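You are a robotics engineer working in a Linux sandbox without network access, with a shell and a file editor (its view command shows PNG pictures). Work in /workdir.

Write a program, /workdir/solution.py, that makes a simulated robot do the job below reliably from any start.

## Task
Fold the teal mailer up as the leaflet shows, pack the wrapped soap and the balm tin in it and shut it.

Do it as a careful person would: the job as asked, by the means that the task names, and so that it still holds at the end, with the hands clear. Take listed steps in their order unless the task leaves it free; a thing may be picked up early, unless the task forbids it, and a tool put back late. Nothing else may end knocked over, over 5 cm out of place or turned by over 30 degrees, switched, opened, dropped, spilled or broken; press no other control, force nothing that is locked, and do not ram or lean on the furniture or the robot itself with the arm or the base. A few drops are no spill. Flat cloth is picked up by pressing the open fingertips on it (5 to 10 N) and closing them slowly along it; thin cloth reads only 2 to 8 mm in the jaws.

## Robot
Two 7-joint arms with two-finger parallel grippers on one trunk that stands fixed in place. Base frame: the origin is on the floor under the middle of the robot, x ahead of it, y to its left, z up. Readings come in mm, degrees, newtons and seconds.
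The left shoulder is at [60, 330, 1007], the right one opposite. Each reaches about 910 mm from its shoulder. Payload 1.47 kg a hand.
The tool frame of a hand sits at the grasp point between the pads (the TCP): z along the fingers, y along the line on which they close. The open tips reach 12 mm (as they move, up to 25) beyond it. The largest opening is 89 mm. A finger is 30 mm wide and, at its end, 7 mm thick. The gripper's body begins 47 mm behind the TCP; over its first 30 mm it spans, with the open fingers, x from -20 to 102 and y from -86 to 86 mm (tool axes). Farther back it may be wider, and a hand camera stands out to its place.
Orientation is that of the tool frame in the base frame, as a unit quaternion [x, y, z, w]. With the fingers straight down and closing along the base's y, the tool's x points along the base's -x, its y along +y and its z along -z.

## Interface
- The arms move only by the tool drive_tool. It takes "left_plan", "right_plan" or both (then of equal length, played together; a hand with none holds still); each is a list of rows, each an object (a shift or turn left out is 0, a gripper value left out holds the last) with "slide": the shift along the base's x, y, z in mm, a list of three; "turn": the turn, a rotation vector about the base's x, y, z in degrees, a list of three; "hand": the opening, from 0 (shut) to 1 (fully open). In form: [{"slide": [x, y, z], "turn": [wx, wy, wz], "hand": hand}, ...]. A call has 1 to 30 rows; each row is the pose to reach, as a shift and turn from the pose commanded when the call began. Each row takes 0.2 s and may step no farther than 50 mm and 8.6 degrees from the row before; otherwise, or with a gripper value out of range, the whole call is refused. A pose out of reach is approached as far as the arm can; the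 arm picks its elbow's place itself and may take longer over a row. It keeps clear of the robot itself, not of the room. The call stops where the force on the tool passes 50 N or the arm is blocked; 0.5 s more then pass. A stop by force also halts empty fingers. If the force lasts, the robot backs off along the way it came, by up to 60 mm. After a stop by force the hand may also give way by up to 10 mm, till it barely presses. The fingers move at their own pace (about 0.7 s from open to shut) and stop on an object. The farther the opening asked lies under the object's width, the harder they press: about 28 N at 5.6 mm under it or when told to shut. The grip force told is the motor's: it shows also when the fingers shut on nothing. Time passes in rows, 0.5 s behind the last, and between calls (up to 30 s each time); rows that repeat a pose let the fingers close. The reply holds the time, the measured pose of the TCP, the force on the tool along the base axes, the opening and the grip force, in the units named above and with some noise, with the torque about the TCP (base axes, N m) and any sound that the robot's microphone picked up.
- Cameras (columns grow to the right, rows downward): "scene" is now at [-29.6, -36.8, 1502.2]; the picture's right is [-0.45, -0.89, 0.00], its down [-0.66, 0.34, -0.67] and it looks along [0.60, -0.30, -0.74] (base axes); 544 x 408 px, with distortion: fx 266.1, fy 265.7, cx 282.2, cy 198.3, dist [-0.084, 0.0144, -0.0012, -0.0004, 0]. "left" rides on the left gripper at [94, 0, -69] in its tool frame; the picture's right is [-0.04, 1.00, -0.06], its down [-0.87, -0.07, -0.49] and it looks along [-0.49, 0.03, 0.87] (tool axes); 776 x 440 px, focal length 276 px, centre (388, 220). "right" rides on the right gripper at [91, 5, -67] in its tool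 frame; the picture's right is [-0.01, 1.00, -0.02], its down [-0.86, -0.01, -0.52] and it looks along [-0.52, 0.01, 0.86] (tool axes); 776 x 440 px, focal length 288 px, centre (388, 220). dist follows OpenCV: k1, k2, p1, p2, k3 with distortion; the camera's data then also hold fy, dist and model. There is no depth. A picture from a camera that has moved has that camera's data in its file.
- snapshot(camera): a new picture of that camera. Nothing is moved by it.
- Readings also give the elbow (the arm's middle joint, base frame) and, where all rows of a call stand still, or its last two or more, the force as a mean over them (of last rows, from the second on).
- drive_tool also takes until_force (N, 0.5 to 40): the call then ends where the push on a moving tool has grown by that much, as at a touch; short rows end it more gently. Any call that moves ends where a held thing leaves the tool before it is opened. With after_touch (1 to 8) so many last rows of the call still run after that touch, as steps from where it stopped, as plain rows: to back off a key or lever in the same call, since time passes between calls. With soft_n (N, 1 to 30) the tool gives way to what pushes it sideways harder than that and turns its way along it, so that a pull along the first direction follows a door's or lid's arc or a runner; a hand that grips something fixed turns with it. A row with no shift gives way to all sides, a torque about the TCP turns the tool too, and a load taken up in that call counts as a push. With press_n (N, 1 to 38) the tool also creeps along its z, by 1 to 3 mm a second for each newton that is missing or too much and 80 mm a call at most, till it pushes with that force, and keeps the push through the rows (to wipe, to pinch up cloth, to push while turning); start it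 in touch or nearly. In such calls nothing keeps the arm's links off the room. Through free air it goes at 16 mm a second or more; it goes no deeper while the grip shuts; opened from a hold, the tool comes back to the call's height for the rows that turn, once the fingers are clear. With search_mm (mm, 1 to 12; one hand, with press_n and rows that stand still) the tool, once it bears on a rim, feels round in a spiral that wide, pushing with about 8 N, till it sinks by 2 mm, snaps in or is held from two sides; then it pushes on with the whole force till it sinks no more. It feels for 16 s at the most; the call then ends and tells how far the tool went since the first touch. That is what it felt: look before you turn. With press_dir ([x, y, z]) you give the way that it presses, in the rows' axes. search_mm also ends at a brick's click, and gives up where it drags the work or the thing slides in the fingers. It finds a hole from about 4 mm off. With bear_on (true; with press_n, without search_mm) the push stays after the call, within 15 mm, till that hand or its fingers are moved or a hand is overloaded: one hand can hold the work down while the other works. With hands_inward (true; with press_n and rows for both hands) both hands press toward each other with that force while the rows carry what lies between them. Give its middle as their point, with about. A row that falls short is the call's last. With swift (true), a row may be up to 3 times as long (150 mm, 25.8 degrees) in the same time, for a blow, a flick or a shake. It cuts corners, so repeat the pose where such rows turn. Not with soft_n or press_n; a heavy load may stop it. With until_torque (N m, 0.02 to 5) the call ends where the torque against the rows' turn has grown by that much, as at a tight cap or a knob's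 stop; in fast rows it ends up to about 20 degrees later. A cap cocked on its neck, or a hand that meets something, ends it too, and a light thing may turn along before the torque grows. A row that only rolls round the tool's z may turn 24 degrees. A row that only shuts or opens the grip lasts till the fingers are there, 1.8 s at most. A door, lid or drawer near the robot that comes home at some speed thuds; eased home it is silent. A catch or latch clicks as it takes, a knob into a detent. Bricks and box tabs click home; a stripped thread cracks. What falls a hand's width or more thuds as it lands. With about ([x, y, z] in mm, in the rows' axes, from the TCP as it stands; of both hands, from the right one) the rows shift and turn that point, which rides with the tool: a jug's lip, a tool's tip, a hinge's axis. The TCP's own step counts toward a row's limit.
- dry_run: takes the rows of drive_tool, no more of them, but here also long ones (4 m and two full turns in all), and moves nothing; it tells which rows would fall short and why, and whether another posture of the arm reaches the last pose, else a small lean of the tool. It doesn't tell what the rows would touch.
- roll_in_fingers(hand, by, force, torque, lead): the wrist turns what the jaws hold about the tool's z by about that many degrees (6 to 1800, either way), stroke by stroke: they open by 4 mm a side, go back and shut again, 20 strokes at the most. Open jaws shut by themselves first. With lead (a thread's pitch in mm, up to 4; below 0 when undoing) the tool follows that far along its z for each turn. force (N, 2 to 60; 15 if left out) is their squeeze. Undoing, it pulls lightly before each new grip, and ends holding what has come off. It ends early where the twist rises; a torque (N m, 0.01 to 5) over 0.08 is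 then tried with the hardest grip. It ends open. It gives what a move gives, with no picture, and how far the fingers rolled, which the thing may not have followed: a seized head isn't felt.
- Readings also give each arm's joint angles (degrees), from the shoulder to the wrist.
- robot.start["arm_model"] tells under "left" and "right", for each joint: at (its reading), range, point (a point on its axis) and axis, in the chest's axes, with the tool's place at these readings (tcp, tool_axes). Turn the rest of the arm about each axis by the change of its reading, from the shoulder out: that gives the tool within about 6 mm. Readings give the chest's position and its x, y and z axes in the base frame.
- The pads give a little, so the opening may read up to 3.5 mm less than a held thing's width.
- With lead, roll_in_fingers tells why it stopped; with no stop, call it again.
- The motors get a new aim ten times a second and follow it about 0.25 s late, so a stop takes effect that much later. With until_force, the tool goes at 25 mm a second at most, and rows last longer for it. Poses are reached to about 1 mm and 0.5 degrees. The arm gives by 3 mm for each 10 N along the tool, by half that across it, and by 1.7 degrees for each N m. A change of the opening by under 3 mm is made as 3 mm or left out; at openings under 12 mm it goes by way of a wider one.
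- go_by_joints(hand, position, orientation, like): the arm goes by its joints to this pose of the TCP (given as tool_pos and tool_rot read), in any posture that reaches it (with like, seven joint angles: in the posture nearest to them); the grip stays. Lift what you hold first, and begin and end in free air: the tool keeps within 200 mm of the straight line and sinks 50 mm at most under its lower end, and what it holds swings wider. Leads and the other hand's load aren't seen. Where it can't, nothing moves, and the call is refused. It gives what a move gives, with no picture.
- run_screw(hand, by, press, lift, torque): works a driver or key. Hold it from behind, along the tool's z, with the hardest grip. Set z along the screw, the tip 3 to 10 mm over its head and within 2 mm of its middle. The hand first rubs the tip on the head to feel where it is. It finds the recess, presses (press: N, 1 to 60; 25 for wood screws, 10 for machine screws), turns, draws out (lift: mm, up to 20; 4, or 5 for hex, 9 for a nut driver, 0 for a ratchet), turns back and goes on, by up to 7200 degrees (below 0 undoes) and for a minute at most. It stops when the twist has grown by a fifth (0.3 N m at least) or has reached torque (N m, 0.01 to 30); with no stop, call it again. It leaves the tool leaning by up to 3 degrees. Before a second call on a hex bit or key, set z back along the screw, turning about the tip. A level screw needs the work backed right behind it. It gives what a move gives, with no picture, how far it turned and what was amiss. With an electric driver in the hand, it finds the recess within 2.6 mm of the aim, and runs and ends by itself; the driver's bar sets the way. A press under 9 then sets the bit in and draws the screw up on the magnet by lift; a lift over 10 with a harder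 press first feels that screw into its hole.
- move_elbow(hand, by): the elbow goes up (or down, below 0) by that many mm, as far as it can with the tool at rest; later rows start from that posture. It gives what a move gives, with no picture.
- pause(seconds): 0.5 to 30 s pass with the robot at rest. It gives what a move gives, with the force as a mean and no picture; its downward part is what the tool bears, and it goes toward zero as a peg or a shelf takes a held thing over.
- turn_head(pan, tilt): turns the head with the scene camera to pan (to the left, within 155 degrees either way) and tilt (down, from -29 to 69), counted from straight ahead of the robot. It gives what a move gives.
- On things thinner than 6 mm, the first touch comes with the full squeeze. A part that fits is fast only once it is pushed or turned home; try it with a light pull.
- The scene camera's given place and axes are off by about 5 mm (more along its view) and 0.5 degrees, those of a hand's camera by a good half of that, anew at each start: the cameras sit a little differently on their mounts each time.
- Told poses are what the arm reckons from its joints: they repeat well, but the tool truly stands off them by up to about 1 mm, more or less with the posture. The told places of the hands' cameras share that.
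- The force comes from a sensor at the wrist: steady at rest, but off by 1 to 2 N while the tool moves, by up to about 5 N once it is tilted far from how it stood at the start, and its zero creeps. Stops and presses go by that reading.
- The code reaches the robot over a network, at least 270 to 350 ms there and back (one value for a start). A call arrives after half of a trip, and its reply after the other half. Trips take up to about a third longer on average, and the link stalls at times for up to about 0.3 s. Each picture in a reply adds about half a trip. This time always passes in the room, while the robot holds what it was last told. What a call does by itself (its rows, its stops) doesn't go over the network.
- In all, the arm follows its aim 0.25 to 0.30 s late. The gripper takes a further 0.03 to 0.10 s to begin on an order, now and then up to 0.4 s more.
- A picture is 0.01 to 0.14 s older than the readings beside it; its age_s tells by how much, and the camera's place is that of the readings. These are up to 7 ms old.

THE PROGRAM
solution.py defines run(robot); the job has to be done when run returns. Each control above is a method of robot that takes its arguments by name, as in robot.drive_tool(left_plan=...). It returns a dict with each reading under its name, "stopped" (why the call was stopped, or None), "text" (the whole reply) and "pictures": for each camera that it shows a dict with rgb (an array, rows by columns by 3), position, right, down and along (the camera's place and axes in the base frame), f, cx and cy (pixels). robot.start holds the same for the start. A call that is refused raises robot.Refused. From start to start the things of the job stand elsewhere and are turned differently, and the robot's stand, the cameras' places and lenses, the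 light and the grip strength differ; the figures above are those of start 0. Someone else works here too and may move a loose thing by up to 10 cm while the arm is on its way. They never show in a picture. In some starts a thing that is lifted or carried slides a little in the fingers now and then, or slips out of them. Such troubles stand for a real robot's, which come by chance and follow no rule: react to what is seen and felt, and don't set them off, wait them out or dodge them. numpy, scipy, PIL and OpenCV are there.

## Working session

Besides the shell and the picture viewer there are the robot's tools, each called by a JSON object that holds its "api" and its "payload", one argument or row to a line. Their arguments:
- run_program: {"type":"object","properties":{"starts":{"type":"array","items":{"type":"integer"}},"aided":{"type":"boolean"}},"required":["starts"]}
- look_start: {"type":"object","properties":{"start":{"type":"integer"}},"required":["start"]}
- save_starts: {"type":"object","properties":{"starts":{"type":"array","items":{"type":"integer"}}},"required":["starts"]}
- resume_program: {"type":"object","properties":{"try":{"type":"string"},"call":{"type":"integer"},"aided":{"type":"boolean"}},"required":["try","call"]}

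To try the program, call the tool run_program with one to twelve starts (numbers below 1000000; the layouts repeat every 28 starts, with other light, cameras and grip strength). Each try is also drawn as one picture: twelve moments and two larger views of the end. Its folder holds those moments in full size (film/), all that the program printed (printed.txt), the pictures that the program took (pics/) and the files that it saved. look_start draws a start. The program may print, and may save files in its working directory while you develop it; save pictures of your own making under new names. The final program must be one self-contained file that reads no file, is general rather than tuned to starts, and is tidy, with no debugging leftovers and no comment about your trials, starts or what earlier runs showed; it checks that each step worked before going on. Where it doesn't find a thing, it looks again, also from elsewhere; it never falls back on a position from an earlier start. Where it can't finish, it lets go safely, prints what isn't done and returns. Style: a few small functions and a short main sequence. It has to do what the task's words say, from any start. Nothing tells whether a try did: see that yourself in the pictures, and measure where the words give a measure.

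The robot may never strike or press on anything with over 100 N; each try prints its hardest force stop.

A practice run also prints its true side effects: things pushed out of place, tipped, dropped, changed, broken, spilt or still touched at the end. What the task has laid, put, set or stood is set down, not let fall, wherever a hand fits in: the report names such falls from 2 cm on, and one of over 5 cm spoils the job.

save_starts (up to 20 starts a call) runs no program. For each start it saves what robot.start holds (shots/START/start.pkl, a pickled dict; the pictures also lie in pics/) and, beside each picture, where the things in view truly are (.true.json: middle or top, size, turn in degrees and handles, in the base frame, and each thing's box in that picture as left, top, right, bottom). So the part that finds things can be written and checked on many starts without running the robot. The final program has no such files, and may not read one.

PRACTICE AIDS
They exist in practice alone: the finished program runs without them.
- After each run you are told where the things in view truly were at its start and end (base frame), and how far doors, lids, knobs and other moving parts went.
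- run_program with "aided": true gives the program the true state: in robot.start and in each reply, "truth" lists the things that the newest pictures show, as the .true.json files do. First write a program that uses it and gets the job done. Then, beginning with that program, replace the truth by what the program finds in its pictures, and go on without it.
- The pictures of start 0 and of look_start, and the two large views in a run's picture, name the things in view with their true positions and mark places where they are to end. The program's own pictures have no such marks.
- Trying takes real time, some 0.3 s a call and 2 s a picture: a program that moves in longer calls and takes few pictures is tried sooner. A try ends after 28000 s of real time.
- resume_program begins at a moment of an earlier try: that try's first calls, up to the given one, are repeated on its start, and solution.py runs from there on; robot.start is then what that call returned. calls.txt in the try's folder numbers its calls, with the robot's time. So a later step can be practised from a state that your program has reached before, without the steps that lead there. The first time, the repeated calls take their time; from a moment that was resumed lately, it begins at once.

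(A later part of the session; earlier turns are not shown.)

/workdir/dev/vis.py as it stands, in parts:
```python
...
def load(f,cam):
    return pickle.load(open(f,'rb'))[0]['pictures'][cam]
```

View /workdir/pics/a.png

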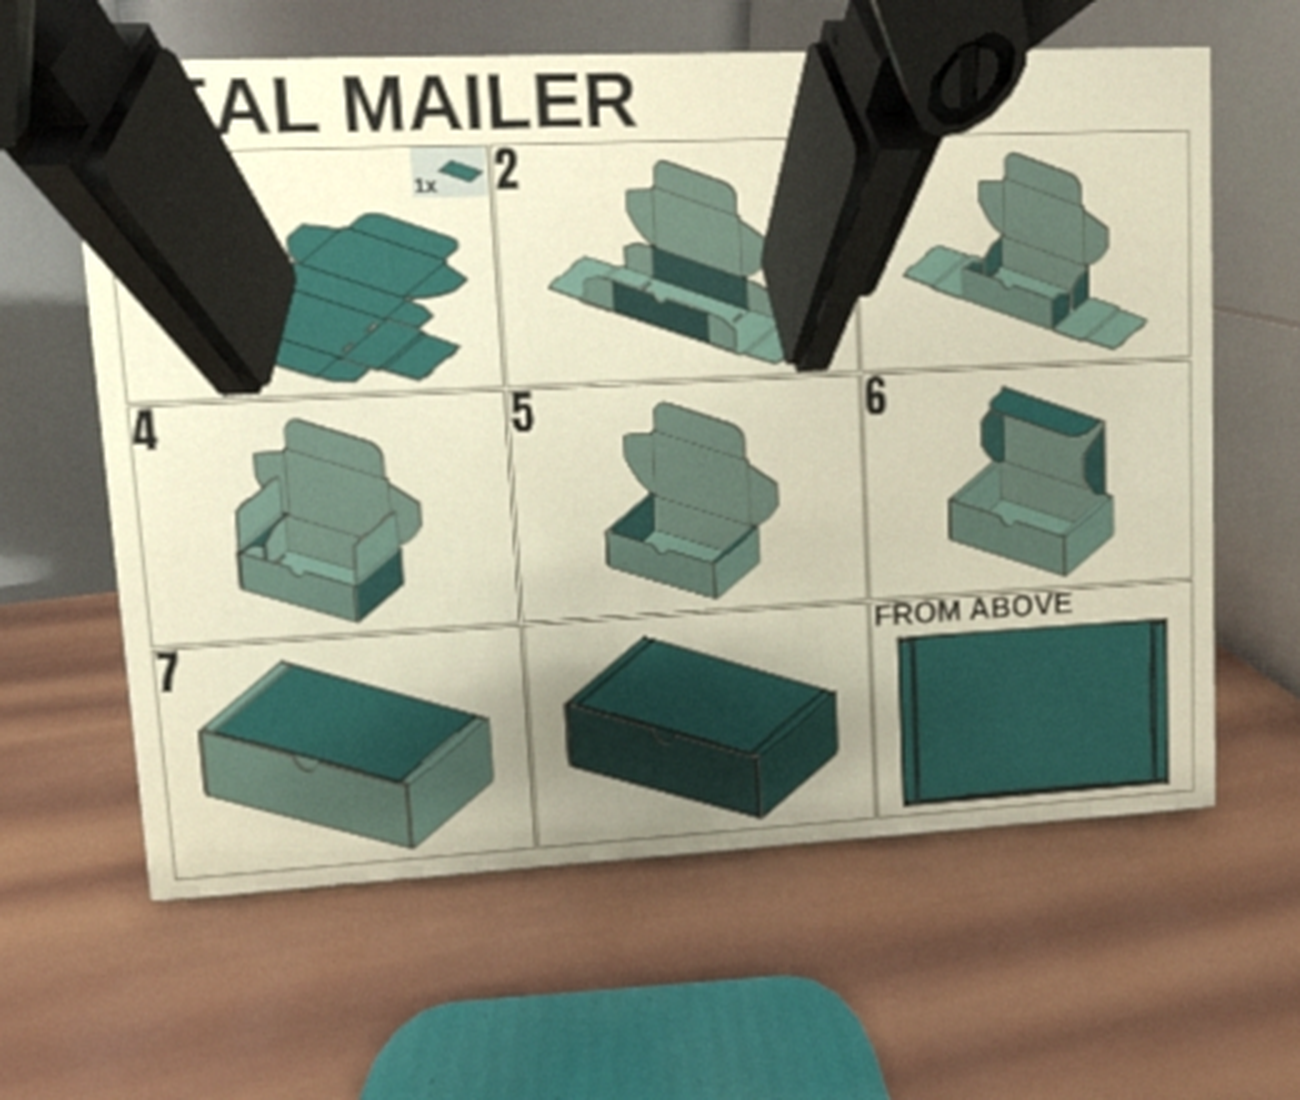

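View /workdir/pics/b.png

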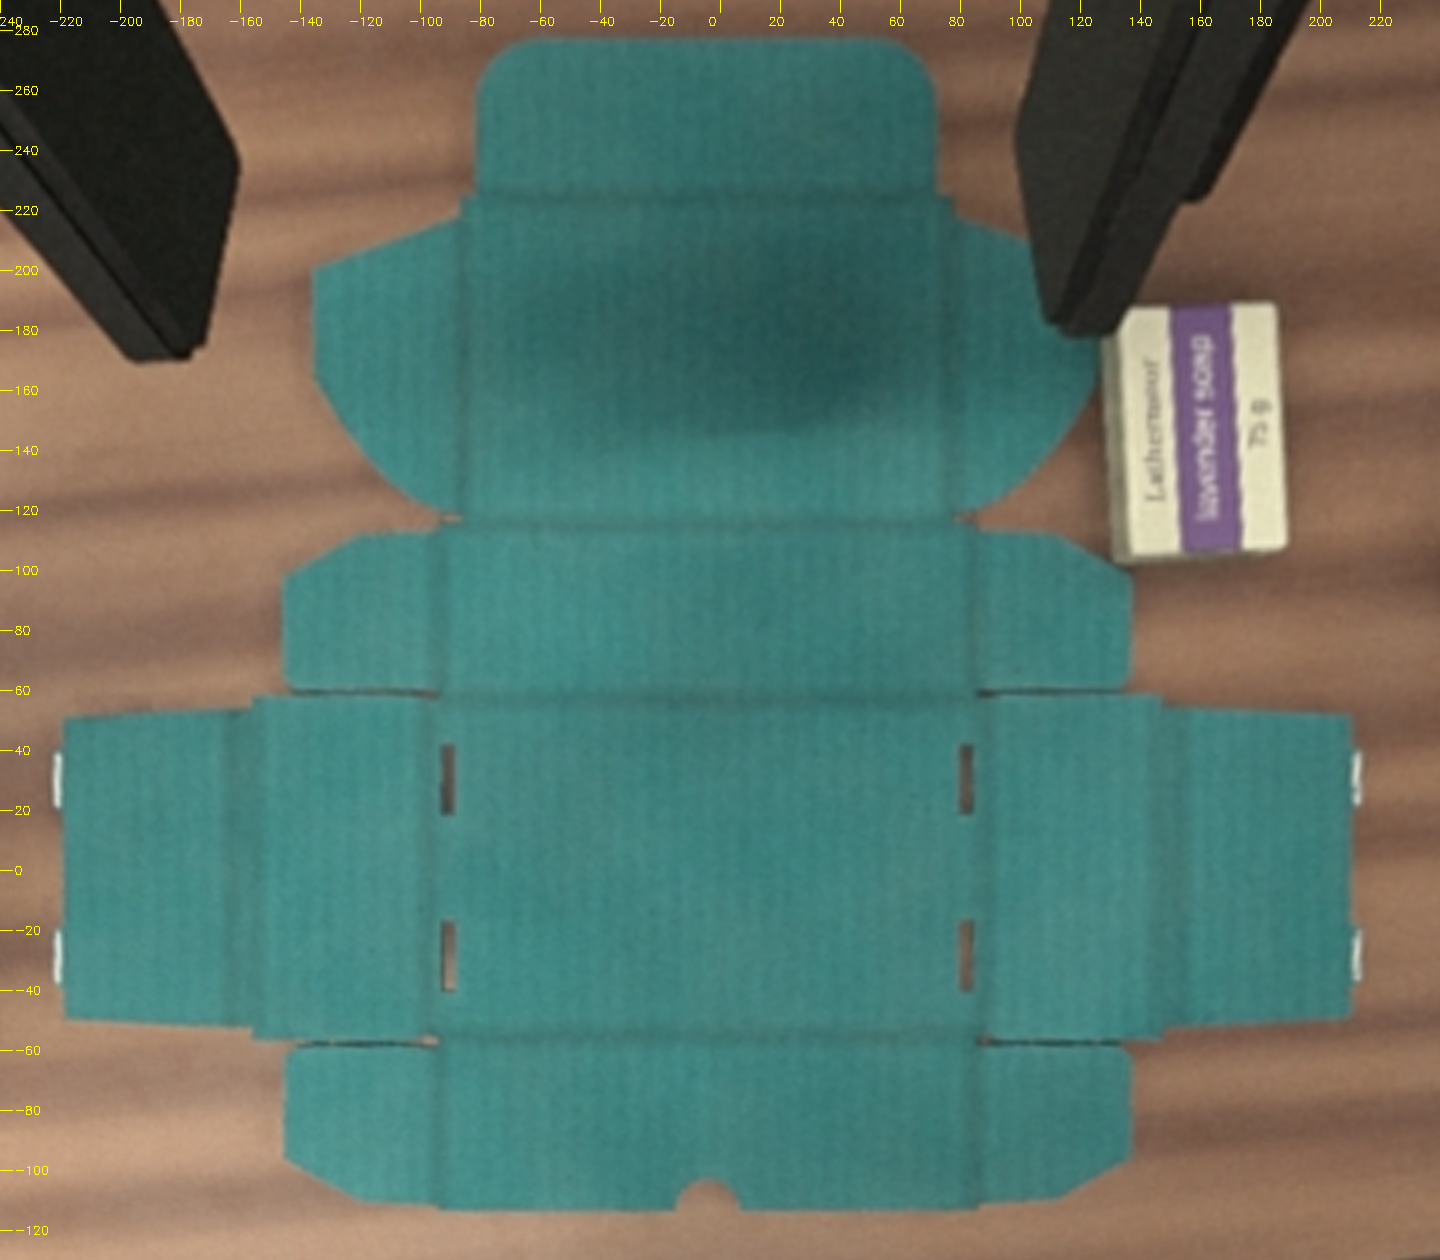

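```bash
cd /workdir; cat > dev/base1.py <<'E'
import pickle
import numpy as np
from scipy.spatial.transform import Rotation as Rot
A=lambda *v: np.array(v,float)
def tip_reach(opening):
    y=opening/2-8.95
    return np.sqrt(55**2-y*y)-30.0
def tool(cam,lean=0,towards=0):
    """cam: azimuth of tool x; the wrist leans by lean degrees towards azimuth towards"""
    R=Rot.from_euler('z',cam,degrees=True)*Rot.from_euler('x',180,degrees=True)
    t=np.radians(towards)
    return Rot.from_rotvec(A(-np.sin(t),np.cos(t),0)*lean,degrees=True)*R
class Bot:
    def __init__(s,robot):
        s.r=robot; s.last=robot.start; s.cmd={}; s.T={}; s.n=0
        if 'left_tool_pos' not in s.last: s.last=robot.pause(seconds=0.5)
        s.note(robot.start)
        for h in('left','right'): s.sync(h)
        s.o=np.zeros(3); s.F=Rot.identity()
    def note(s,r):
        s.fresh=set()
        tr=r.get('truth') or []
        if isinstance(tr,dict): tr=tr.get('things',[])
        for t in tr: s.T[t['name']]=t; s.fresh.add(t['name'])
    def frame(s,c,yaw): s.o=A(*c); s.F=Rot.from_euler('z',yaw,degrees=True)
    def sync(s,h): s.cmd[h]=(np.array(s.last[h+'_tool_pos'],float),Rot.from_quat(s.last[h+'_tool_rot']))
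    def tip(s,h,off=(0,0,24.5)):
        p=np.array(s.last[h+'_tool_pos'])+Rot.from_quat(s.last[h+'_tool_rot']).apply(off)
        return s.F.inv().apply(p-s.o)
    def force(s,h): return s.F.inv().apply(s.last[h+'_ft_force'])
    def P(s,p,R,off=(0,0,24.5),hand=None):
        R=s.F*R
        return (s.o+s.F.apply(p)-R.apply(off),R,hand)
    def move(s,step=30,deg=8,tag='',**kw):
        paths={h:kw.pop(h) for h in('left','right') if h in kw}
        paths={h:(v if isinstance(v,list) else [v]) for h,v in paths.items()}
        N=max(len(v) for v in paths.values())
        cur={h:s.cmd[h] for h in paths}; rows={h:[] for h in paths}
        for i in range(N):
            tg={h:v[min(i,len(v)-1)] for h,v in paths.items()}
            dw={h:(tg[h][0]-cur[h][0],(tg[h][1]*cur[h][1].inv()).as_rotvec(degrees=True)) for h in paths}
            n=int(max([1]+[np.ceil(max(np.linalg.norm(d)/step,np.linalg.norm(w)/deg)) for d,w in dw.values()]))
            for h,(d,w) in dw.items():
                rows[h]+=[(cur[h][0]+d*k/n,Rot.from_rotvec(w*k/n,degrees=True)*cur[h][1],tg[h][2]) for k in range(1,n+1)]
                cur[h]=tg[h][:2]
        n=len(next(iter(rows.values())))
        for a in range(0,n,30):
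            plan={}
            for h in rows:
                p0,R0=s.cmd[h]
                plan[h+'_plan']=[dict(slide=[float(v) for v in p-p0],turn=[float(v) for v in (R*R0.inv()).as_rotvec(degrees=True)],**({} if g is None else {'hand':g})) for p,R,g in rows[h][a:a+30]]
            s.last=s.r.drive_tool(**plan,**kw); s.note(s.last); s.n+=1
            odd=[l for l in s.last['text'].split('\n') if not l.startswith(('left_','right_','chest','head','clock','left joints','right joints'))]
            for h in rows:
                s.cmd[h]=rows[h][a:a+30][-1][:2]
                if s.last['stopped'] or 'press_n' in kw or any('reach' in l for l in odd): s.sync(h)
            if odd: print('   !',' | '.join(odd)[:300])
            if s.last['stopped']: break
        if tag: s.say(tag,list(rows))
        return s.last
    def say(s,tag,hs=()):
        ab=lambda n:''.join(w[0] for w in n.split()[2:])
        print(f"{s.last.get('clock')} {tag}",*[f"{h[0]}{np.round(s.tip(h),1).tolist()} F{np.round(s.force(h),1).tolist()} o{s.last[h+'_opening']}" for h in hs],
          ' '.join(f"{ab(n)}={s.T[n]['now']:.0f}" for n in sorted(s.fresh) if 'now' in s.T[n] and n.startswith('teal') and abs(s.T[n]['now'])>=1),
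          *([f"M{s.T['teal mailer']['centre']} {s.T['teal mailer']['yaw']} t{s.T['teal mailer']['tilt']}"] if 'teal mailer' in s.fresh else []))
    def pause(s,t,tag=''):
        s.last=s.r.pause(seconds=t); s.note(s.last)
        if tag: s.say(tag,('left','right'))
    def snap(s,c,name=None):
        r=s.r.snapshot(camera=c); s.note(r)
        if name: pickle.dump((r,{k:v for k,v in s.last.items() if k!='pictures'}),open(name+'.pkl','wb'))
        return r
E
cat dev/base1.py > solution.py; cat >> solution.py <<'E'
def run(robot):
    b=Bot(robot)
    print(str(robot.start['truth'])[:200])
    b.frame((400,-107,730.5),-91.3)
    RL=tool(-90,25,135); RR=tool(-90)
    b.move(left=b.P((-60,30,100),RL,hand=0),right=b.P((50,-140,100),RR,hand=0),tag='above')
    b.move(left=b.P((-60,30,25),RL),right=b.P((50,-140,15),RR),tag='near')
    b.move(right=b.P((50,-140,-10),RR),step=2,until_force=2,tag='touch')
    b.pause(0.5,'p')
    z0=b.tip('right')[2]
    for dz in (2,1,0.5,0,-0.5,-1):
        b.move(right=[b.P((50,-140,z0+dz),RR)]*3,tag=f'dz{dz}')
    b.move(left=b.P((-60,30,-5),RL),step=2,until_force=3,tag='touch')
    b.move(left=[(*b.cmd['left'],None)]*5,press_n=12,bear_on=True,tag='press')
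    z=z0+1.2
    b.move(right=b.P((50,-134,z),RR),tag='up')
    for y in (-131,-130,-129,-128):
        b.move(right=[b.P((50,y,z),RR)]*3,tag=f'y{y}')
    for dz in (2,4,8,12):
        b.move(right=[b.P((50,-128+dz*dz/117,z+dz),RR)]*3,tag=f'lift{dz}')
    b.snap('right','a'); b.say('s')
E
```

```text
(no output)
```

{"api": "run_program", "payload": {
  "starts": [7],
  "aided": true
}}

```text
start 7: the program crashed; ended at 6 s after 4 calls; force stops 0; side effects: none; picture: runs/005_start7/film.png
truly, at the start (base frame, mm): teal mailer middle [400.0, -107.0, 732.0], turned -91.0 degrees; wrapped soap middle [539.0, -270.0, 740.0], turned 1.0 degrees; teal mailer inside top [404.0, -107.0, 733.0], turned -91.0 degrees; balm tin middle [492.0, -392.0, 740.0], turned 86.0 degrees; teal mailer left back ear middle [488.0, 6.0, 732.0], turned to 0.0 degrees (shut 90.0, open 0.0); teal mailer left outer wall middle [403.0, 16.0, 732.0], turned to -0.0 degrees (shut 90.0, open 0.0); teal mailer left wall top middle [404.0, 49.0, 732.0], turned to 0.0 degrees (shut 90.0, open 0.0); teal mailer left inner wall middle [405.0, 82.0, 732.0], turned to 0.0 degrees (shut 90.0, open 0.0); teal mailer left lid wing middle [574.0, -7.0, 732.0], turned to 0.0 degrees (shut 90.0, open 0.0); teal mailer back wall middle [486.0, -109.0, 732.0], turned to -0.0 degrees (shut 90.0, open 0.0); teal mailer right inner wall middle [396.0, -295.0, 732.0], turned to 0.0 degrees (shut 90.0, open 0.0); teal mailer left front ear middle [318.0, 10.0, 732.0], turned to -0.0 degrees (shut 90.0, open 0.0); teal mailer right wall top middle [397.0, -262.0, 732.0], turned to 0.0 degrees (shut 90.0, open 0.0); teal mailer lid middle [571.0, -111.0, 732.0], turned to -0.0 degrees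 (shut 90.0, open 0.0); teal mailer right outer wall middle [397.0, -230.0, 732.0], turned to -0.0 degrees (shut 90.0, open 0.0); teal mailer front wall middle [314.0, -105.0, 732.0], turned to 0.0 degrees (shut 90.0, open 0.0)
truly, at the end (base frame, mm): teal mailer middle [400.0, -107.0, 732.0], turned -91.0 degrees; wrapped soap middle [539.0, -270.0, 740.0], turned 1.0 degrees; teal mailer inside top [404.0, -107.0, 733.0], turned -91.0 degrees; balm tin middle [492.0, -392.0, 740.0], turned 86.0 degrees; teal mailer left outer wall middle [403.0, 16.0, 732.0], turned to -0.0 degrees (shut 90.0, open 0.0); teal mailer left back ear middle [488.0, 6.0, 732.0], turned to 0.0 degrees (shut 90.0, open 0.0); teal mailer back wall middle [486.0, -109.0, 732.0], turned to -0.0 degrees (shut 90.0, open 0.0); teal mailer front wall middle [314.0, -105.0, 732.0], turned to 0.0 degrees (shut 90.0, open 0.0); teal mailer left wall top middle [404.0, 49.0, 732.0], turned to 0.0 degrees (shut 90.0, open 0.0); teal mailer right front ear middle [313.0, -219.0, 732.0], turned to -0.0 degrees (shut 90.0, open 0.0); teal mailer left inner wall middle [405.0, 82.0, 732.0], turned to 0.0 degrees (shut 90.0, open 0.0); teal mailer left front ear middle [318.0, 10.0, 732.0], turned to -0.0 degrees (shut 90.0, open 0.0); teal mailer left lid wing middle [574.0, -7.0, 732.0], turned to 0.0 degrees (shut 90.0, open 0.0); teal mailer lid middle [571.0, -111.0, 732.0], turned to -0.0 degrees (shut 90.0, open 0.0); teal mailer right outer wall middle [397.0, -230.0, 732.0], turned to -0.0 degrees (shut 90.0, open 0.0); teal mailer right wall top middle [397.0, -262.0, 732.0], turned to 0.0 degrees (shut 90.0, open 0.0)
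truly, parts that move: teal mailer left back ear turns from 90 (shut) to 0 (open) degrees: 0 at the start, 0 to 0 on the way, 0 at the end; teal mailer left outer wall turns from 90 (shut) to 0 (open) degrees: -0 at the start, -0 to -0 on the way, -0 at the end; teal mailer left wall top turns from 90 (shut) to 0 (open) degrees: 0 at the start, 0 to 0 on the way, 0 at the end; teal mailer left inner wall turns from 90 (shut) to 0 (open) degrees: 0 at the start, 0 to 0 on the way, 0 at the end; teal mailer left lid wing turns from 90 (shut) to 0 (open) degrees: 0 at the start, 0 to 0 on the way, 0 at the end; teal mailer back wall turns from 90 (shut) to 0 (open) degrees: -0 at the start, -0 to -0 on the way, -0 at the end; teal mailer right inner wall turns from 90 (shut) to 0 (open) degrees: 0 at the start, 0 to 0 on the way, 0 at the end; teal mailer left front ear turns from 90 (shut) to 0 (open) degrees: -0 at the start, -0 to -0 on the way, -0 at the end
[{'name': 'teal mailer', 'centre': [400.0, -107.0, 732.0], 'size': [186.0, 113.0, 3.0], 'yaw': -91.0, 'tilt': 0, 'foot_top_z': [730.0, 733.0]}, {'name': 'wrapped soap', 'centre': [539.0, -270.0, 740.0
3.0 above l[-60.0, 29.6, 99.3] F[-0.5, -0.7, -0.2] o0.0 r[49.8, -140.5, 99.7] F[0.0, -0.1, 0.0] o0.0  M[400.0, -107.0, 732.0] -91.0 t0
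   ! right hand out of reach, approached as far as the arm can: row 2 (row 2: the arm would meet the robot's body; short by 26.0 mm and 0.0 degrees)
4.3 near l[-59.7, 29.9, 50.3] F[-0.7, -0.0, -0.2] o0.0 r[49.9, -139.9, 69.3] F[-0.1, -0.0, 0.0] o0.0  M[400.0, -107.0, 732.0] -91.0 t0
   ! right hand out of reach, approached as far as the arm can: row 2 (row 2: the arm would meet the robot's body; short by 3.0 mm and 0.0 degrees)
Traceback (most recent call last):
  File "solution.py", line 80, in run
    b.move(right=b.P((50,-140,-10),RR),step=2,until_force=2,tag='touch')
    ~~~~~~^^^^^^^^^^^^^^^^^^^^^^^^^^^^^^^^^^^^^^^^^^^^^^^^^^^^^^^^^^^^^^
  File "solution.py", line 52, in move
    s.last=s.r.drive_tool(**plan,**kw); s.note(s.last); s.n+=1
           ~~~~~~~~~~~~~~^^^^^^^^^^^^^
Refused: row 1 steps farther than a row can; nothing moved
```

```bash
cd /workdir; cat > dev/kin.py <<'E'
import numpy as np
from scipy.spatial.transform import Rotation as Rot
class Chain:
    def __init__(s,start,h):
        m=start['arm_model'][h]
        s.q0=np.array(m['at']); s.lim=np.array(m['range']); s.axis=np.array(m['axis'],float)
        s.axis/=np.linalg.norm(s.axis,axis=1)[:,None]
        o=np.array(start['chest position'])
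        s.point=np.array(m['point'])+o; s.tcp=np.array(m['tcp'])+o; s.R0=np.array(m['tool_axes']).T
        s.K=[np.cross(np.eye(3),a) for a in s.axis]
    def fk(s,q):
        R=np.eye(3); t=np.zeros(3); P=[];W=[]
        for a,K,p,d in zip(s.axis,s.K,s.point,np.radians(q-s.q0)):
            P.append(R@p+t); W.append(R@a)
            Q=np.eye(3)+np.sin(d)*K+(1-np.cos(d))*K@K
            t=t+R@(p-Q@p); R=R@Q
        return R@s.tcp+t,R@s.R0,np.array(P),np.array(W)
    def ik(s,p,R,q,pref=None,w=(0,0,1,0,.3,0,0.05),it=60):
        q=np.array(q,float); Rm=R.as_matrix(); w=np.array(w); pref=np.zeros(7) if pref is None else np.array(pref)
        for i in range(it):
            x,Q,P,W=s.fk(q)
            e=np.r_[(p-x)/300,Rot.from_matrix(Rm@Q.T).as_rotvec()]
            J=np.vstack([np.cross(W,x-P).T/300,W.T])
            Ji=J.T@np.linalg.inv(J@J.T+1e-3*np.eye(6))
            dq=Ji@e+(i<it-8)*0.3*(np.eye(7)-np.linalg.pinv(J)@J)@(w*np.radians(pref-q))
            dq*=min(1,0.4/(np.abs(dq).max()+1e-9))
            q=np.clip(q+np.degrees(dq),s.lim[:,0]+2,s.lim[:,1]-2); q[3]=max(q[3],28)
        return q,np.linalg.norm(e)*300
E
python3 - <<'E'
import sys,pickle; sys.path.insert(0,'dev')
from kin import *
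from base1 import tool
np.set_printoptions(precision=0,suppress=True,linewidth=150)
for s in range(28):
    d=pickle.load(open(f'shots/{s}/start.pkl','rb'))
    print(s,np.array(d['left_tool_pos']),np.array(d['left_joint angles']),np.array(d['right_tool_pos']),np.array(d['right_joint angles']))
d=pickle.load(open('shots/7/start.pkl','rb'))
for h,sg in(('left',1),('right',-1)):
    c=Chain(d,h)
    for cam in (0,90,180,-90):
        print(h,cam,c.ik(np.array([400,0,800]),tool(cam),[40,20,0,90,0,80,0]))
print(Chain(d,'left').fk(np.array([-10.4, 85.8, 123.0, 87.1, -87.0, 122.9, -101.3]))[0])
E
```

```text
0 [ 462.  -26. 1056.] [  34.   12.    9.   88.   -2.   80. -137.] [ 274. -373.  979.] [-54. -64.  29. 155.  26.  87. 138.]
1 [ 391.  -28. 1067.] [  42.    2.    6.   99.   -0.   80. -133.] [ 393. -366. 1050.] [-56. -37.  37. 129.  22.  83. 152.]
2 [ 462.    3. 1050.] [  27.    8.   13.   94.   -2.   78. -140.] [ 394. -460. 1070.] [-59. -28.  30. 122.  13.  82. 146.]
3 [ 433.  164. 1004.] [  50.  -14.  -24.  124.   -6.   69. -151.] [ 435. -158. 1042.] [  66.  -17.  -36.  118.  -10.   76. -147.]
4 [461.  36. 994.] [  24.    4.   12.  107.   -1.   68. -143.] [ 340. -314.  985.] [-61. -62.  45. 144.  39.  89. 143.]
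5 [ 454.  -87. 1018.] [  45.   19.    2.   84.   -1.   77. -133.] [ 371. -388. 1085.] [-58. -40.  32. 125.  20.  90. 148.]
6 [ 390.  -36. 1076.] [  44.    3.    4.   96.   -0.   81. -132.] [ 323. -471.  988.] [-57. -39.  24. 144.  15.  73. 137.]
7 [ 462.   22. 1047.] [  27.    5.   11.   98.   -1.   77. -142.] [ 378. -356. 1071.] [-56. -41.  35. 127.  22.  88. 152.]
8 [ 385.  -69. 1062.] [  47.    7.    4.   93.   -0.   80. -129.] [ 400. -502.  997.] [-66. -22.  34. 130.  13.  69. 142.]
9 [ 390.  -34. 1077.] [  44.    2.    4.   96.   -0.   82. -132.] [ 269. -377.  980.] [-55. -66.  29. 155.  26.  88. 136.]
10 [ 389.   49. 1077.] [  36.   -9.    4.  109.    1.   80. -140.] [ 448. -319. 1047.] [  63.  -30.  -49.  121.  -22.   81. -158.]
11 [ 462.   18. 1026.] [  25.    6.   14.  100.   -1.   74. -141.] [ 444. -335. 1012.] [-56. -28.  46. 127.  21.  74. 161.]
12 [ 459.  -66. 1018.] [  41.   17.    5.   87.   -2.   76. -134.] [ 435. -468. 1059.] [-75. -24.  45. 117.  17.  80. 145.]
13 [463. -12. 972.] [  25.   11.   16.  103.   -4.   66. -137.] [ 393. -422. 1075.] [-60. -32.  33. 123.  17.  85. 148.]
14 [ 389.  -44. 1063.] [  38.    4.   11.   97.   -1.   80. -131.] [ 289. -362. 1030.] [-54. -60.  28. 145.  24.  92. 142.]
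15 [461. -48. 976.] [  36.   15.    9.   96.   -2.   68. -135.] [ 316. -420. 1049.] [-58. -48.  26. 138.  18.  87. 139.]
16 [ 456.  -80. 1017.] [  45.   19.    1.   85.   -0.   76. -134.] [ 419. -494. 1058.] [-81. -26.  46. 118.  18.  81. 139.]
17 [ 459.  -56. 1015.] [  40.   15.    4.   90.   -1.   75. -135.] [ 312. -381. 1008.] [-52. -53.  28. 146.  22.  84. 144.]
18 [ 388.  -51. 1089.] [  47.    5.    2.   91.   -0.   84. -130.] [ 433. -473. 1045.] [-72. -22.  43. 120.  16.  78. 145.]
19 [ 462.  -19. 1066.] [  29.   11.   13.   87.   -2.   82. -137.] [ 312. -411.  986.] [-55. -50.  28. 149.  22.  78. 140.]
20 [ 462.  -26. 1074.] [  36.   12.    6.   85.   -1.   83. -138.] [ 262. -382. 1041.] [-57. -63.  24. 145.  21.  96. 136.]
21 [ 415.  205. 1076.] [  82.  -33.  -47.  118.  -24.   87. -138.] [ 381.  -90. 1059.] [  46.  -15.   -8.  118.   -2.   78. -141.]
22 [ 388.  -49. 1091.] [  44.    5.    5.   91.   -0.   84. -131.] [ 256. -385. 1019.] [-56. -65.  24. 150.  21.  93. 136.]
23 [ 499.    5. 1018.] [  18.   14.   21.   92.   -5.   75. -140.] [ 467. -439. 1047.] [-67. -17.  45. 116.  12.  77. 154.]
24 [ 386.  -62. 1076.] [  48.    6.    2.   91.   -0.   82. -130.] [ 308. -450. 1037.] [-56. -44.  21. 140.  15.  83. 138.]
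25 [454. -87. 968.] [  44.   20.    4.   91.   -1.   69. -133.] [ 294. -404. 1074.] [-58. -52.  24. 136.  18.  94. 138.]
26 [ 462.  -10. 1015.] [  27.   10.   14.   97.   -2.   73. -138.] [ 284. -400. 1011.] [-55. -57.  25. 148.  21.  86. 138.]
27 [ 422.  281. 1022.] [-53. -36.  48. 128.  27.  79. 163.] [ 383.  -80. 1054.] [  44.  -14.   -6.  117.   -2.   77. -141.]
left 0 (array([ 45.,  16.,  -1., 127.,   0.,  37.,  44.]), np.float64(5.214545739955032e-13))
left 90 (array([ 46.,  16.,  -2., 127.,   1.,  37., 133.]), np.float64(4.978927317523133e-13))
left 180 (array([  42.,   16.,    2.,  127.,   -1.,   37., -135.]), np.float64(2.876158956382958e-13))
left -90 (array([ 43.,  16.,   1., 127.,  -0.,  37., -46.]), np.float64(2.510062966644118e-13))
right 0 (array([ 45.,  16.,  -1., 127.,   0.,  37.,  44.]), np.float64(4.526160775192396e-13))
right 90 (array([ 43.,  16.,   1., 127.,  -0.,  37., -46.]), np.float64(4.048421374037074e-13))
right 180 (array([  42.,   16.,    2.,  127.,   -1.,   37., -135.]), np.float64(4.987865874219141e-13))
right -90 (array([ 46.,  16.,  -2., 127.,   1.,  37., 133.]), np.float64(5.678303441027959e-13))
[ 500.   -0. 1001.]
```

```bash
cd /workdir; python3 - <<'E'
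s=open('dev/base1.py').read()
s=s.replace("            if s.last['stopped']: break","            if s.last['stopped'] or any('reach' in l for l in odd): print([s.last[h+'_joint angles'] for h in rows]) if not s.last['stopped'] else 0; break")
s=s.replace("        s.o=np.zeros(3); s.F=Rot.identity()","        s.o=np.zeros(3); s.F=Rot.identity()\n        if 'arm_model' in robot.start: s.ch={h:Chain(robot.start,h) for h in('left','right')}")
s+='''    def joints(s,h,pose):
        p,R,_=pose; sg=1 if h=='left' else -1
        az=np.degrees(np.arctan2(p[1]-330*sg,p[0]-60)); x=R.apply([1,0,0]); ca=np.degrees(np.arctan2(x[1],x[0]))
        q,e=s.ch[h].ik(p,R,[-sg*az,10,0,110,0,60,sg*((ca-az+180)%360-180)])
        s.last=s.r.go_by_joints(hand=h,position=p.tolist(),orientation=R.as_quat().tolist(),like=q.tolist()); s.note(s.last); s.cmd[h]=(p,R)
        print('joints',h,q.round().tolist(),round(e,1),s.last[h+'_joint angles'],s.last['stopped'])
'''
open('dev/base1.py','w').write(s)
E
cat dev/kin.py dev/base1.py > solution.py; cat >> solution.py <<'E'
def run(robot):
    b=Bot(robot)
    b.frame((400,-107,730.5),-91.3)
    RL=tool(-90,25,135); RR=tool(-90)
    b.joints('right',b.P((150,-40,250),RR))
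    b.move(left=b.P((-60,30,100),RL,hand=0),right=b.P((50,-140,100),RR,hand=0),tag='above')
    b.move(left=b.P((-60,30,25),RL),right=b.P((50,-140,15),RR),tag='near')
    print(b.last['left_joint angles'],b.last['right_joint angles'])
    b.move(right=b.P((50,-140,-10),RR),step=2,until_force=2,tag='touch')
    b.pause(0.5,'p')
    z0=b.tip('right')[2]
    for dz in (2,1,0.5,0,-0.5,-1):
        b.move(right=[b.P((50,-140,z0+dz),RR)]*3,tag=f'dz{dz}')
    b.move(left=b.P((-60,30,-5),RL),step=2,until_force=3,tag='touch')
    b.move(left=[(*b.cmd['left'],None)]*5,press_n=12,bear_on=True,tag='press')
    z=z0+1.2
    b.move(right=b.P((50,-134,z),RR),tag='up')
    for y in (-131,-130,-129,-128):
        b.move(right=[b.P((50,y,z),RR)]*3,tag=f'y{y}')
    for dz in (2,4,8,12):
        b.move(right=[b.P((50,-128+dz*dz/117,z+dz),RR)]*3,tag=f'lift{dz}')
    b.snap('right','a'); b.say('s')
E
```

```text
(no output)
```

{"api": "run_program", "payload": {
  "starts": [7],
  "aided": true
}}

```text
start 7: the program ran to its end; ended at 44 s after 23 calls; force stops 0; side effects: gift box is still touched; picture: runs/006_start7/film.png
truly, at the start (base frame, mm): teal mailer middle [400.0, -107.0, 732.0], turned -91.0 degrees; wrapped soap middle [539.0, -270.0, 740.0], turned 1.0 degrees; teal mailer inside top [404.0, -107.0, 733.0], turned -91.0 degrees; balm tin middle [492.0, -392.0, 740.0], turned 86.0 degrees; teal mailer left back ear middle [488.0, 6.0, 732.0], turned to 0.0 degrees (shut 90.0, open 0.0); teal mailer left outer wall middle [403.0, 16.0, 732.0], turned to -0.0 degrees (shut 90.0, open 0.0); teal mailer left wall top middle [404.0, 49.0, 732.0], turned to 0.0 degrees (shut 90.0, open 0.0); teal mailer left inner wall middle [405.0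, 82.0, 732.0], turned to 0.0 degrees (shut 90.0, open 0.0); teal mailer left lid wing middle [574.0, -7.0, 732.0], turned to 0.0 degrees (shut 90.0, open 0.0); teal mailer back wall middle [486.0, -109.0, 732.0], turned to -0.0 degrees (shut 90.0, open 0.0); teal mailer right inner wall middle [396.0, -295.0, 732.0], turned to 0.0 degrees (shut 90.0, open 0.0); teal mailer left front ear middle [318.0, 10.0, 732.0], turned to -0.0 degrees (shut 90.0, open 0.0); teal mailer right wall top middle [397.0, -262.0, 732.0], turned to 0.0 degrees (shut 90.0, open 0.0); teal mailer lid middle [571.0, -111.0, 732.0], turned to -0.0 degrees (shut 90.0, open 0.0); teal mailer right outer wall middle [397.0, -230.0, 732.0], turned to -0.0 degrees (shut 90.0, open 0.0); teal mailer front wall middle [314.0, -105.0, 732.0], turned to 0.0 degrees (shut 90.0, open 0.0)
truly, at the end (base frame, mm): teal mailer middle [402.0, -108.0, 732.0], turned -91.0 degrees; wrapped soap middle [541.0, -271.0, 740.0], turned 1.0 degrees; teal mailer inside top [406.0, -108.0, 733.0], turned -91.0 degrees; balm tin middle [492.0, -392.0, 740.0], turned 86.0 degrees; teal mailer left outer wall middle [403.0, 15.0, 732.0], turned to 0.0 degrees (shut 90.0, open 0.0); teal mailer left back ear middle [488.0, 5.0, 732.0], turned to 0.0 degrees (shut 90.0, open 0.0); teal mailer front wall middle [316.0, -107.0, 732.0], turned to 0.0 degrees (shut 90.0, open 0.0); teal mailer back wall middle [488.0, -110.0, 732.0], turned to 0.0 degrees (shut 90.0, open 0.0); teal mailer right front ear middle [315.0, -222.0, 732.0], turned to 0.0 degrees (shut 90.0, open 0.0); teal mailer left wall top middle [404.0, 48.0, 732.0], turned to -0.0 degrees (shut 90.0, open 0.0); teal mailer left inner wall middle [404.0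, 80.0, 732.0], turned to -0.0 degrees (shut 90.0, open 0.0); teal mailer left front ear middle [319.0, 8.0, 732.0], turned to 0.0 degrees (shut 90.0, open 0.0); teal mailer left lid wing middle [574.0, -7.0, 732.0], turned to 0.0 degrees (shut 90.0, open 0.0); teal mailer lid middle [572.0, -111.0, 732.0], turned to -0.0 degrees (shut 90.0, open 0.0); teal mailer right outer wall middle [400.0, -231.0, 732.0], turned to 0.0 degrees (shut 90.0, open 0.0); teal mailer right wall top middle [399.0, -264.0, 732.0], turned to -0.0 degrees (shut 90.0, open 0.0)
truly, parts that move: teal mailer left back ear turns from 90 (shut) to 0 (open) degrees: 0 at the start, 0 to 0 on the way, 0 at the end; teal mailer left outer wall turns from 90 (shut) to 0 (open) degrees: -0 at the start, -0 to -0 on the way, 0 at the end; teal mailer left wall top turns from 90 (shut) to 0 (open) degrees: 0 at the start, 0 to 0 on the way, -0 at the end; teal mailer left inner wall turns from 90 (shut) to 0 (open) degrees: 0 at the start, 0 to 0 on the way, -0 at the end; teal mailer left lid wing turns from 90 (shut) to 0 (open) degrees: 0 at the start, 0 to 0 on the way, 0 at the end; teal mailer back wall turns from 90 (shut) to 0 (open) degrees: -0 at the start, -0 to -0 on the way, 0 at the end; teal mailer right inner wall turns from 90 (shut) to 0 (open) degrees: 0 at the start, 0 to 0 on the way, 0 at the end; teal mailer left front ear turns from 90 (shut) to 0 (open) degrees: -0 at the start, -0 to -0 on the way, 0 at the end
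 72.8, -162.2] None
9.5 above l[-60.6, 30.0, 99.8] F[-0.6, -0.3, -0.1] o0.0 r[49.9, -140.6, 99.9] F[0.1, 0.2, -0.1] o0.0  M[400.0, -107.0, 732.0] -91.0 t0
11.0 near l[-59.6, 29.7, 24.7] F[-0.2, -0.5, -0.2] o0.0 r[50.8, -140.5, 14.6] F[0.2, 0.2, 0.0] o0.0  M[400.0, -107.0, 732.0] -91.0 t0
[22.1, 31.6, 15.5, 110.1, 23.2, 46.5, -162.7] [30.3, -12.7, 13.4, 170.1, 7.7, 22.6, -142.4]
   ! stopped in row 11 (right hand): the force on the tool changed by as much as was asked; the commanded pose now lies on the row's line, as far along as the tool got
14.1 touch r[49.5, -139.7, -0.3] F[-0.1, -0.2, 0.1] o0.0  M[400.0, -107.0, 732.0] -91.0 t0
15.4 p l[-60.1, 29.7, 24.7] F[-0.4, -0.3, 0.0] o0.0 r[49.6, -139.7, -0.4] F[0.0, -0.2, 0.2] o0.0  M[400.0, -107.0, 732.0] -91.0 t0
17.0 dz2 r[50.8, -139.8, 1.5] F[-0.2, -0.2, 0.2] o0.0  M[400.0, -107.0, 732.0] -91.0 t0
18.5 dz1 r[50.7, -140.1, 0.5] F[-0.2, -0.0, 0.0] o0.0  M[400.0, -107.0, 732.0] -91.0 t0
20.1 dz0.5 r[50.8, -139.7, -0.4] F[-0.2, -0.2, 0.1] o0.0  M[400.0, -107.0, 732.0] -91.0 t0
21.6 dz0 r[50.8, -139.7, -0.4] F[0.1, -0.1, 0.0] o0.0  M[400.0, -107.0, 732.0] -91.0 t0
23.2 dz-0.5 r[50.7, -139.6, -0.4] F[0.6, -0.8, 3.1] o0.0  M[400.0, -107.0, 732.0] -91.0 t0
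24.7 dz-1 r[50.7, -139.6, -0.4] F[0.6, -0.7, 3.3] o0.0  M[400.0, -107.0, 732.0] -91.0 t0
   ! stopped in row 11 (left hand): the force on the tool changed by as much as was asked; the commanded pose now lies on the row's line, as far along as the tool got
27.7 touch l[-59.9, 30.0, 8.2] F[-0.5, -0.5, 1.1] o0.0  M[400.0, -107.0, 732.0] -91.0 t0
29.7 press l[-59.5, 30.3, 7.0] F[-6.0, -2.1, 12.5] o0.0  M[401.0, -107.0, 732.0] -91.0 t0
30.9 up r[51.0, -133.8, 1.8] F[0.2, 0.0, -0.1] o0.0  M[401.0, -107.0, 732.0] -91.0 t0
32.4 y-131 r[50.5, -130.7, 2.0] F[0.0, -0.2, -0.2] o0.0  M[401.0, -107.0, 732.0] -91.0 t0
33.9 y-130 r[50.8, -129.9, 1.9] F[0.1, -0.2, 0.0] o0.0  M[401.0, -107.0, 732.0] -91.0 t0
35.4 y-129 r[50.9, -129.4, 1.8] F[0.2, -1.4, 0.1] o0.0  M[401.0, -107.0, 732.0] -91.0 t0
37.0 y-128 r[50.7, -128.5, 2.0] F[0.2, -1.3, -0.2] o0.0  M[401.0, -108.0, 732.0] -91.0 t0
38.5 lift2 r[50.7, -127.9, 3.9] F[-0.1, -0.0, -0.3] o0.0  M[402.0, -108.0, 732.0] -91.0 t0
40.1 lift4 r[50.8, -128.1, 6.0] F[-0.1, 0.1, -0.3] o0.0  M[402.0, -108.0, 732.0] -91.0 t0
41.6 lift8 r[50.1, -127.5, 9.7] F[-0.0, 0.3, -0.2] o0.0  M[402.0, -108.0, 732.0] -91.0 t0
43.1 lift12 r[50.5, -127.0, 13.9] F[-0.1, -0.0, 0.0] o0.0  M[402.0, -108.0, 732.0] -91.0 t0
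43.1 s  M[402.0, -108.0, 732.0] -91.0 t0
```

```bash
cd /workdir; sed -i "s/if odd: print('   !',' | '.join(odd)\[:300\])/if odd: print('   !',' | '.join(odd).replace('the force on the tool changed by as much as was asked; the commanded pose now lies on the row\\\\'s line, as far along as the tool got','touch')[:300])/" dev/base1.py; grep -n "if odd" dev/base1.py; cat dev/kin.py dev/base1.py > solution.py; cat >> solution.py <<'E'
def run(robot):
    b=Bot(robot)
    b.frame((400,-107,730.1),-91.3)
    RL=tool(-90,20,90); RR=tool(-90)
    b.joints('right',b.P((150,-40,250),RR))
    op=(0,0,12)
    b.move(left=b.P((-30,40,100),RL,op,hand=1),right=b.P((40,-140,100),RR,hand=0))
    b.move(left=b.P((-30,40,20),RL,op),right=b.P((40,-140,15),RR))
    b.move(left=b.P((-30,40,-5),RL,op),step=2,until_force=3,tag='touch')
    z=b.tip('left',op)[2]
    b.move(left=[b.P((-30,40,z-5),RL,op)]*2,step=2,tag='press')
    z=1.0
    b.move(right=b.P((40,-134,z),RR),tag='up')
    for y in (-130,-129,-128.5):
        b.move(right=[b.P((40,y,z),RR)]*3,tag=f'y{y}')
    for dz in (2,4,8,12,20):
        b.move(right=[b.P((40,-128.5+dz*dz/112,z+dz),RR)]*3,step=2,tag=f'lift{dz}')
    b.move(right=[b.P((40,-118,z+18),RR)]*3,step=2,tag=f'in')
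    b.snap('right','a'); b.say('s')
E
```

```text
58:            if odd: print('   !',' | '.join(odd).replace('the force on the tool changed by as much as was asked; the commanded pose now lies on the row\'s line, as far along as the tool got','touch')[:300])
```

{"api": "run_program", "payload": {
  "starts": [7],
  "aided": true
}}

```text
start 7: the program ran to its end; ended at 36 s after 16 calls; force stops 0; side effects: gift box is still touched; picture: runs/007_start7/film.png
truly, at the start (base frame, mm): teal mailer middle [400.0, -107.0, 732.0], turned -91.0 degrees; wrapped soap middle [539.0, -270.0, 740.0], turned 1.0 degrees; teal mailer inside top [404.0, -107.0, 733.0], turned -91.0 degrees; balm tin middle [492.0, -392.0, 740.0], turned 86.0 degrees; teal mailer left back ear middle [488.0, 6.0, 732.0], turned to 0.0 degrees (shut 90.0, open 0.0); teal mailer left outer wall middle [403.0, 16.0, 732.0], turned to -0.0 degrees (shut 90.0, open 0.0); teal mailer left wall top middle [404.0, 49.0, 732.0], turned to 0.0 degrees (shut 90.0, open 0.0); teal mailer left inner wall middle [405.0, 82.0, 732.0], turned to 0.0 degrees (shut 90.0, open 0.0); teal mailer left lid wing middle [574.0, -7.0, 732.0], turned to 0.0 degrees (shut 90.0, open 0.0); teal mailer back wall middle [486.0, -109.0, 732.0], turned to -0.0 degrees (shut 90.0, open 0.0); teal mailer right inner wall middle [396.0, -295.0, 732.0], turned to 0.0 degrees (shut 90.0, open 0.0); teal mailer left front ear middle [318.0, 10.0, 732.0], turned to -0.0 degrees (shut 90.0, open 0.0); teal mailer right wall top middle [397.0, -262.0, 732.0], turned to 0.0 degrees (shut 90.0, open 0.0); teal mailer lid middle [571.0, -111.0, 732.0], turned to -0.0 degrees (shut 90.0, open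 0.0); teal mailer right outer wall middle [397.0, -230.0, 732.0], turned to -0.0 degrees (shut 90.0, open 0.0); teal mailer front wall middle [314.0, -105.0, 732.0], turned to 0.0 degrees (shut 90.0, open 0.0)
truly, at the end (base frame, mm): teal mailer middle [402.0, -107.0, 732.0], turned -91.0 degrees; wrapped soap middle [540.0, -270.0, 740.0], turned 1.0 degrees; teal mailer inside top [406.0, -107.0, 733.0], turned -91.0 degrees; balm tin middle [492.0, -392.0, 740.0], turned 86.0 degrees; teal mailer back wall middle [488.0, -109.0, 732.0], turned to 0.0 degrees (shut 90.0, open 0.0); teal mailer front wall middle [316.0, -106.0, 732.0], turned to 0.1 degrees (shut 90.0, open 0.0); teal mailer right front ear middle [315.0, -220.0, 732.0], turned to 0.0 degrees (shut 90.0, open 0.0); teal mailer left back ear middle [489.0, 6.0, 732.0], turned to 0.0 degrees (shut 90.0, open 0.0); teal mailer left outer wall middle [404.0, 16.0, 732.0], turned to 0.0 degrees (shut 90.0, open 0.0); teal mailer lid middle [572.0, -111.0, 732.0], turned to 0.0 degrees (shut 90.0, open 0.0); teal mailer left wall top middle [405.0, 48.0, 732.0], turned to -0.0 degrees (shut 90.0, open 0.0); teal mailer left lid wing middle [575.0, -7.0, 732.0], turned to 0.0 degrees (shut 90.0, open 0.0); teal mailer right back ear middle [484.0, -224.0, 732.0], turned to 0.1 degrees (shut 90.0, open 0.0); teal mailer right outer wall middle [399.0, -230.0, 732.0], turned to 0.0 degrees (shut 90.0, open 0.0); teal mailer left front ear middle [319.0, 9.0, 732.0], turned to 0.0 degrees (shut 90.0, open 0.0); teal mailer left inner wall middle [405.0, 81.0, 732.0], turned to -0.0 degrees (shut 90.0, open 0.0)
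truly, parts that move: teal mailer left back ear turns from 90 (shut) to 0 (open) degrees: 0 at the start, 0 to 0 on the way, 0 at the end; teal mailer left outer wall turns from 90 (shut) to 0 (open) degrees: -0 at the start, -0 to -0 on the way, 0 at the end; teal mailer left wall top turns from 90 (shut) to 0 (open) degrees: 0 at the start, 0 to 0 on the way, -0 at the end; teal mailer left inner wall turns from 90 (shut) to 0 (open) degrees: 0 at the start, 0 to 0 on the way, -0 at the end; teal mailer left lid wing turns from 90 (shut) to 0 (open) degrees: 0 at the start, 0 to 0 on the way, 0 at the end; teal mailer back wall turns from 90 (shut) to 0 (open) degrees: -0 at the start, -0 to 0.6 on the way, 0 at the end; teal mailer right inner wall turns from 90 (shut) to 0 (open) degrees: 0 at the start, 0 to 0 on the way, 0 at the end; teal mailer left front ear turns from 90 (shut) to 0 (open) degrees: -0 at the start, -0 to -0 on the way, 0 at the end
joints right [19.0, -34.0, -4.0, 141.0, -3.0, 73.0, -162.0] 0.0 [19.8, -34.1, -4.8, 141.3, -2.6, 72.7, -161.9] None
   ! stopped in row 8 (left hand): touch
13.9 touch l[-30.1, 35.9, -3.1] F[0.3, -0.2, 0.4] o88.9  M[400.0, -107.0, 732.0] -91.0 t0
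15.6 press l[-29.6, 36.6, -3.6] F[-2.3, -2.2, 8.8] o89.2  M[401.0, -107.0, 732.0] -91.0 t0
16.8 up r[39.8, -135.1, 1.5] F[0.1, 0.0, 0.1] o0.0  M[401.0, -107.0, 732.0] -91.0 t0
19.1 y-130 r[40.0, -130.6, 1.5] F[0.0, -0.1, -0.2] o0.0  M[401.0, -107.0, 732.0] -91.0 t0
20.8 y-129 r[40.9, -129.4, 1.5] F[0.2, -2.2, -0.3] o0.0  M[401.0, -107.0, 732.0] -91.0 t0
22.3 y-128.5 r[40.1, -129.1, 1.2] F[0.7, -2.8, 0.3] o0.0  M[401.0, -107.0, 732.0] -91.0 t0
24.0 lift2 r[40.6, -128.6, 3.3] F[0.6, -2.6, -0.4] o0.0  M[402.0, -107.0, 732.0] -91.0 t1
26.6 lift4 r[39.8, -129.3, 4.8] F[0.1, 0.0, -0.1] o0.0  M[402.0, -107.0, 732.0] -91.0 t0
28.5 lift8 r[40.2, -128.5, 9.3] F[0.0, -0.2, 0.0] o0.0  M[402.0, -107.0, 732.0] -91.0 t0
30.4 lift12 r[40.4, -128.1, 13.6] F[0.1, -0.2, -0.3] o0.0  M[402.0, -107.0, 732.0] -91.0 t0
32.8 lift20 r[39.8, -126.1, 21.4] F[0.1, 0.0, -0.2] o0.0  M[402.0, -107.0, 732.0] -91.0 t0
34.9 in r[40.2, -119.0, 19.3] F[0.0, 0.0, -0.2] o0.0  M[402.0, -107.0, 732.0] -91.0 t0
34.9 s  M[402.0, -107.0, 732.0] -91.0 t0
```

```bash
cd /workdir; cat dev/kin.py dev/base1.py > solution.py; cat >> solution.py <<'E'
def run(robot):
    b=Bot(robot)
    b.frame((400,-107,730.1),-91.3)
    RL=tool(180,15,180); RR=tool(-90)
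    b.joints('right',b.P((150,-40,250),RR))
    op=(0,0,12)
    b.joints('left',b.P((-80,0,200),RL))
    b.move(left=b.P((-55,0,100),RL,op,hand=1),right=b.P((40,-140,100),RR,hand=0))
    b.move(left=b.P((-55,0,20),RL,op),right=b.P((40,-140,15),RR))
    b.move(left=b.P((-55,0,-5),RL,op),step=2,until_force=3,tag='touch')
    z=b.tip('left',op)[2]
    b.move(left=[b.P((-55,0,z-10),RL,op)]*2,step=2,tag='press')
    z=0.5
    b.move(right=b.P((40,-134,z),RR),tag='up')
    for y in (-129,-127,-126):
        b.move(right=[b.P((40,y,z),RR)]*3,tag=f'y{y}')
    for dz in (2,4,8,12,20):
        b.move(right=[b.P((40,-126+dz*dz/112,z+dz),RR)]*3,step=2,tag=f'lift{dz}')
    b.move(right=[b.P((40,-118,z+18),RR)]*3,step=2,tag=f'in')
    b.snap('right','a'); b.say('s')
E
```

```text
(no output)
```

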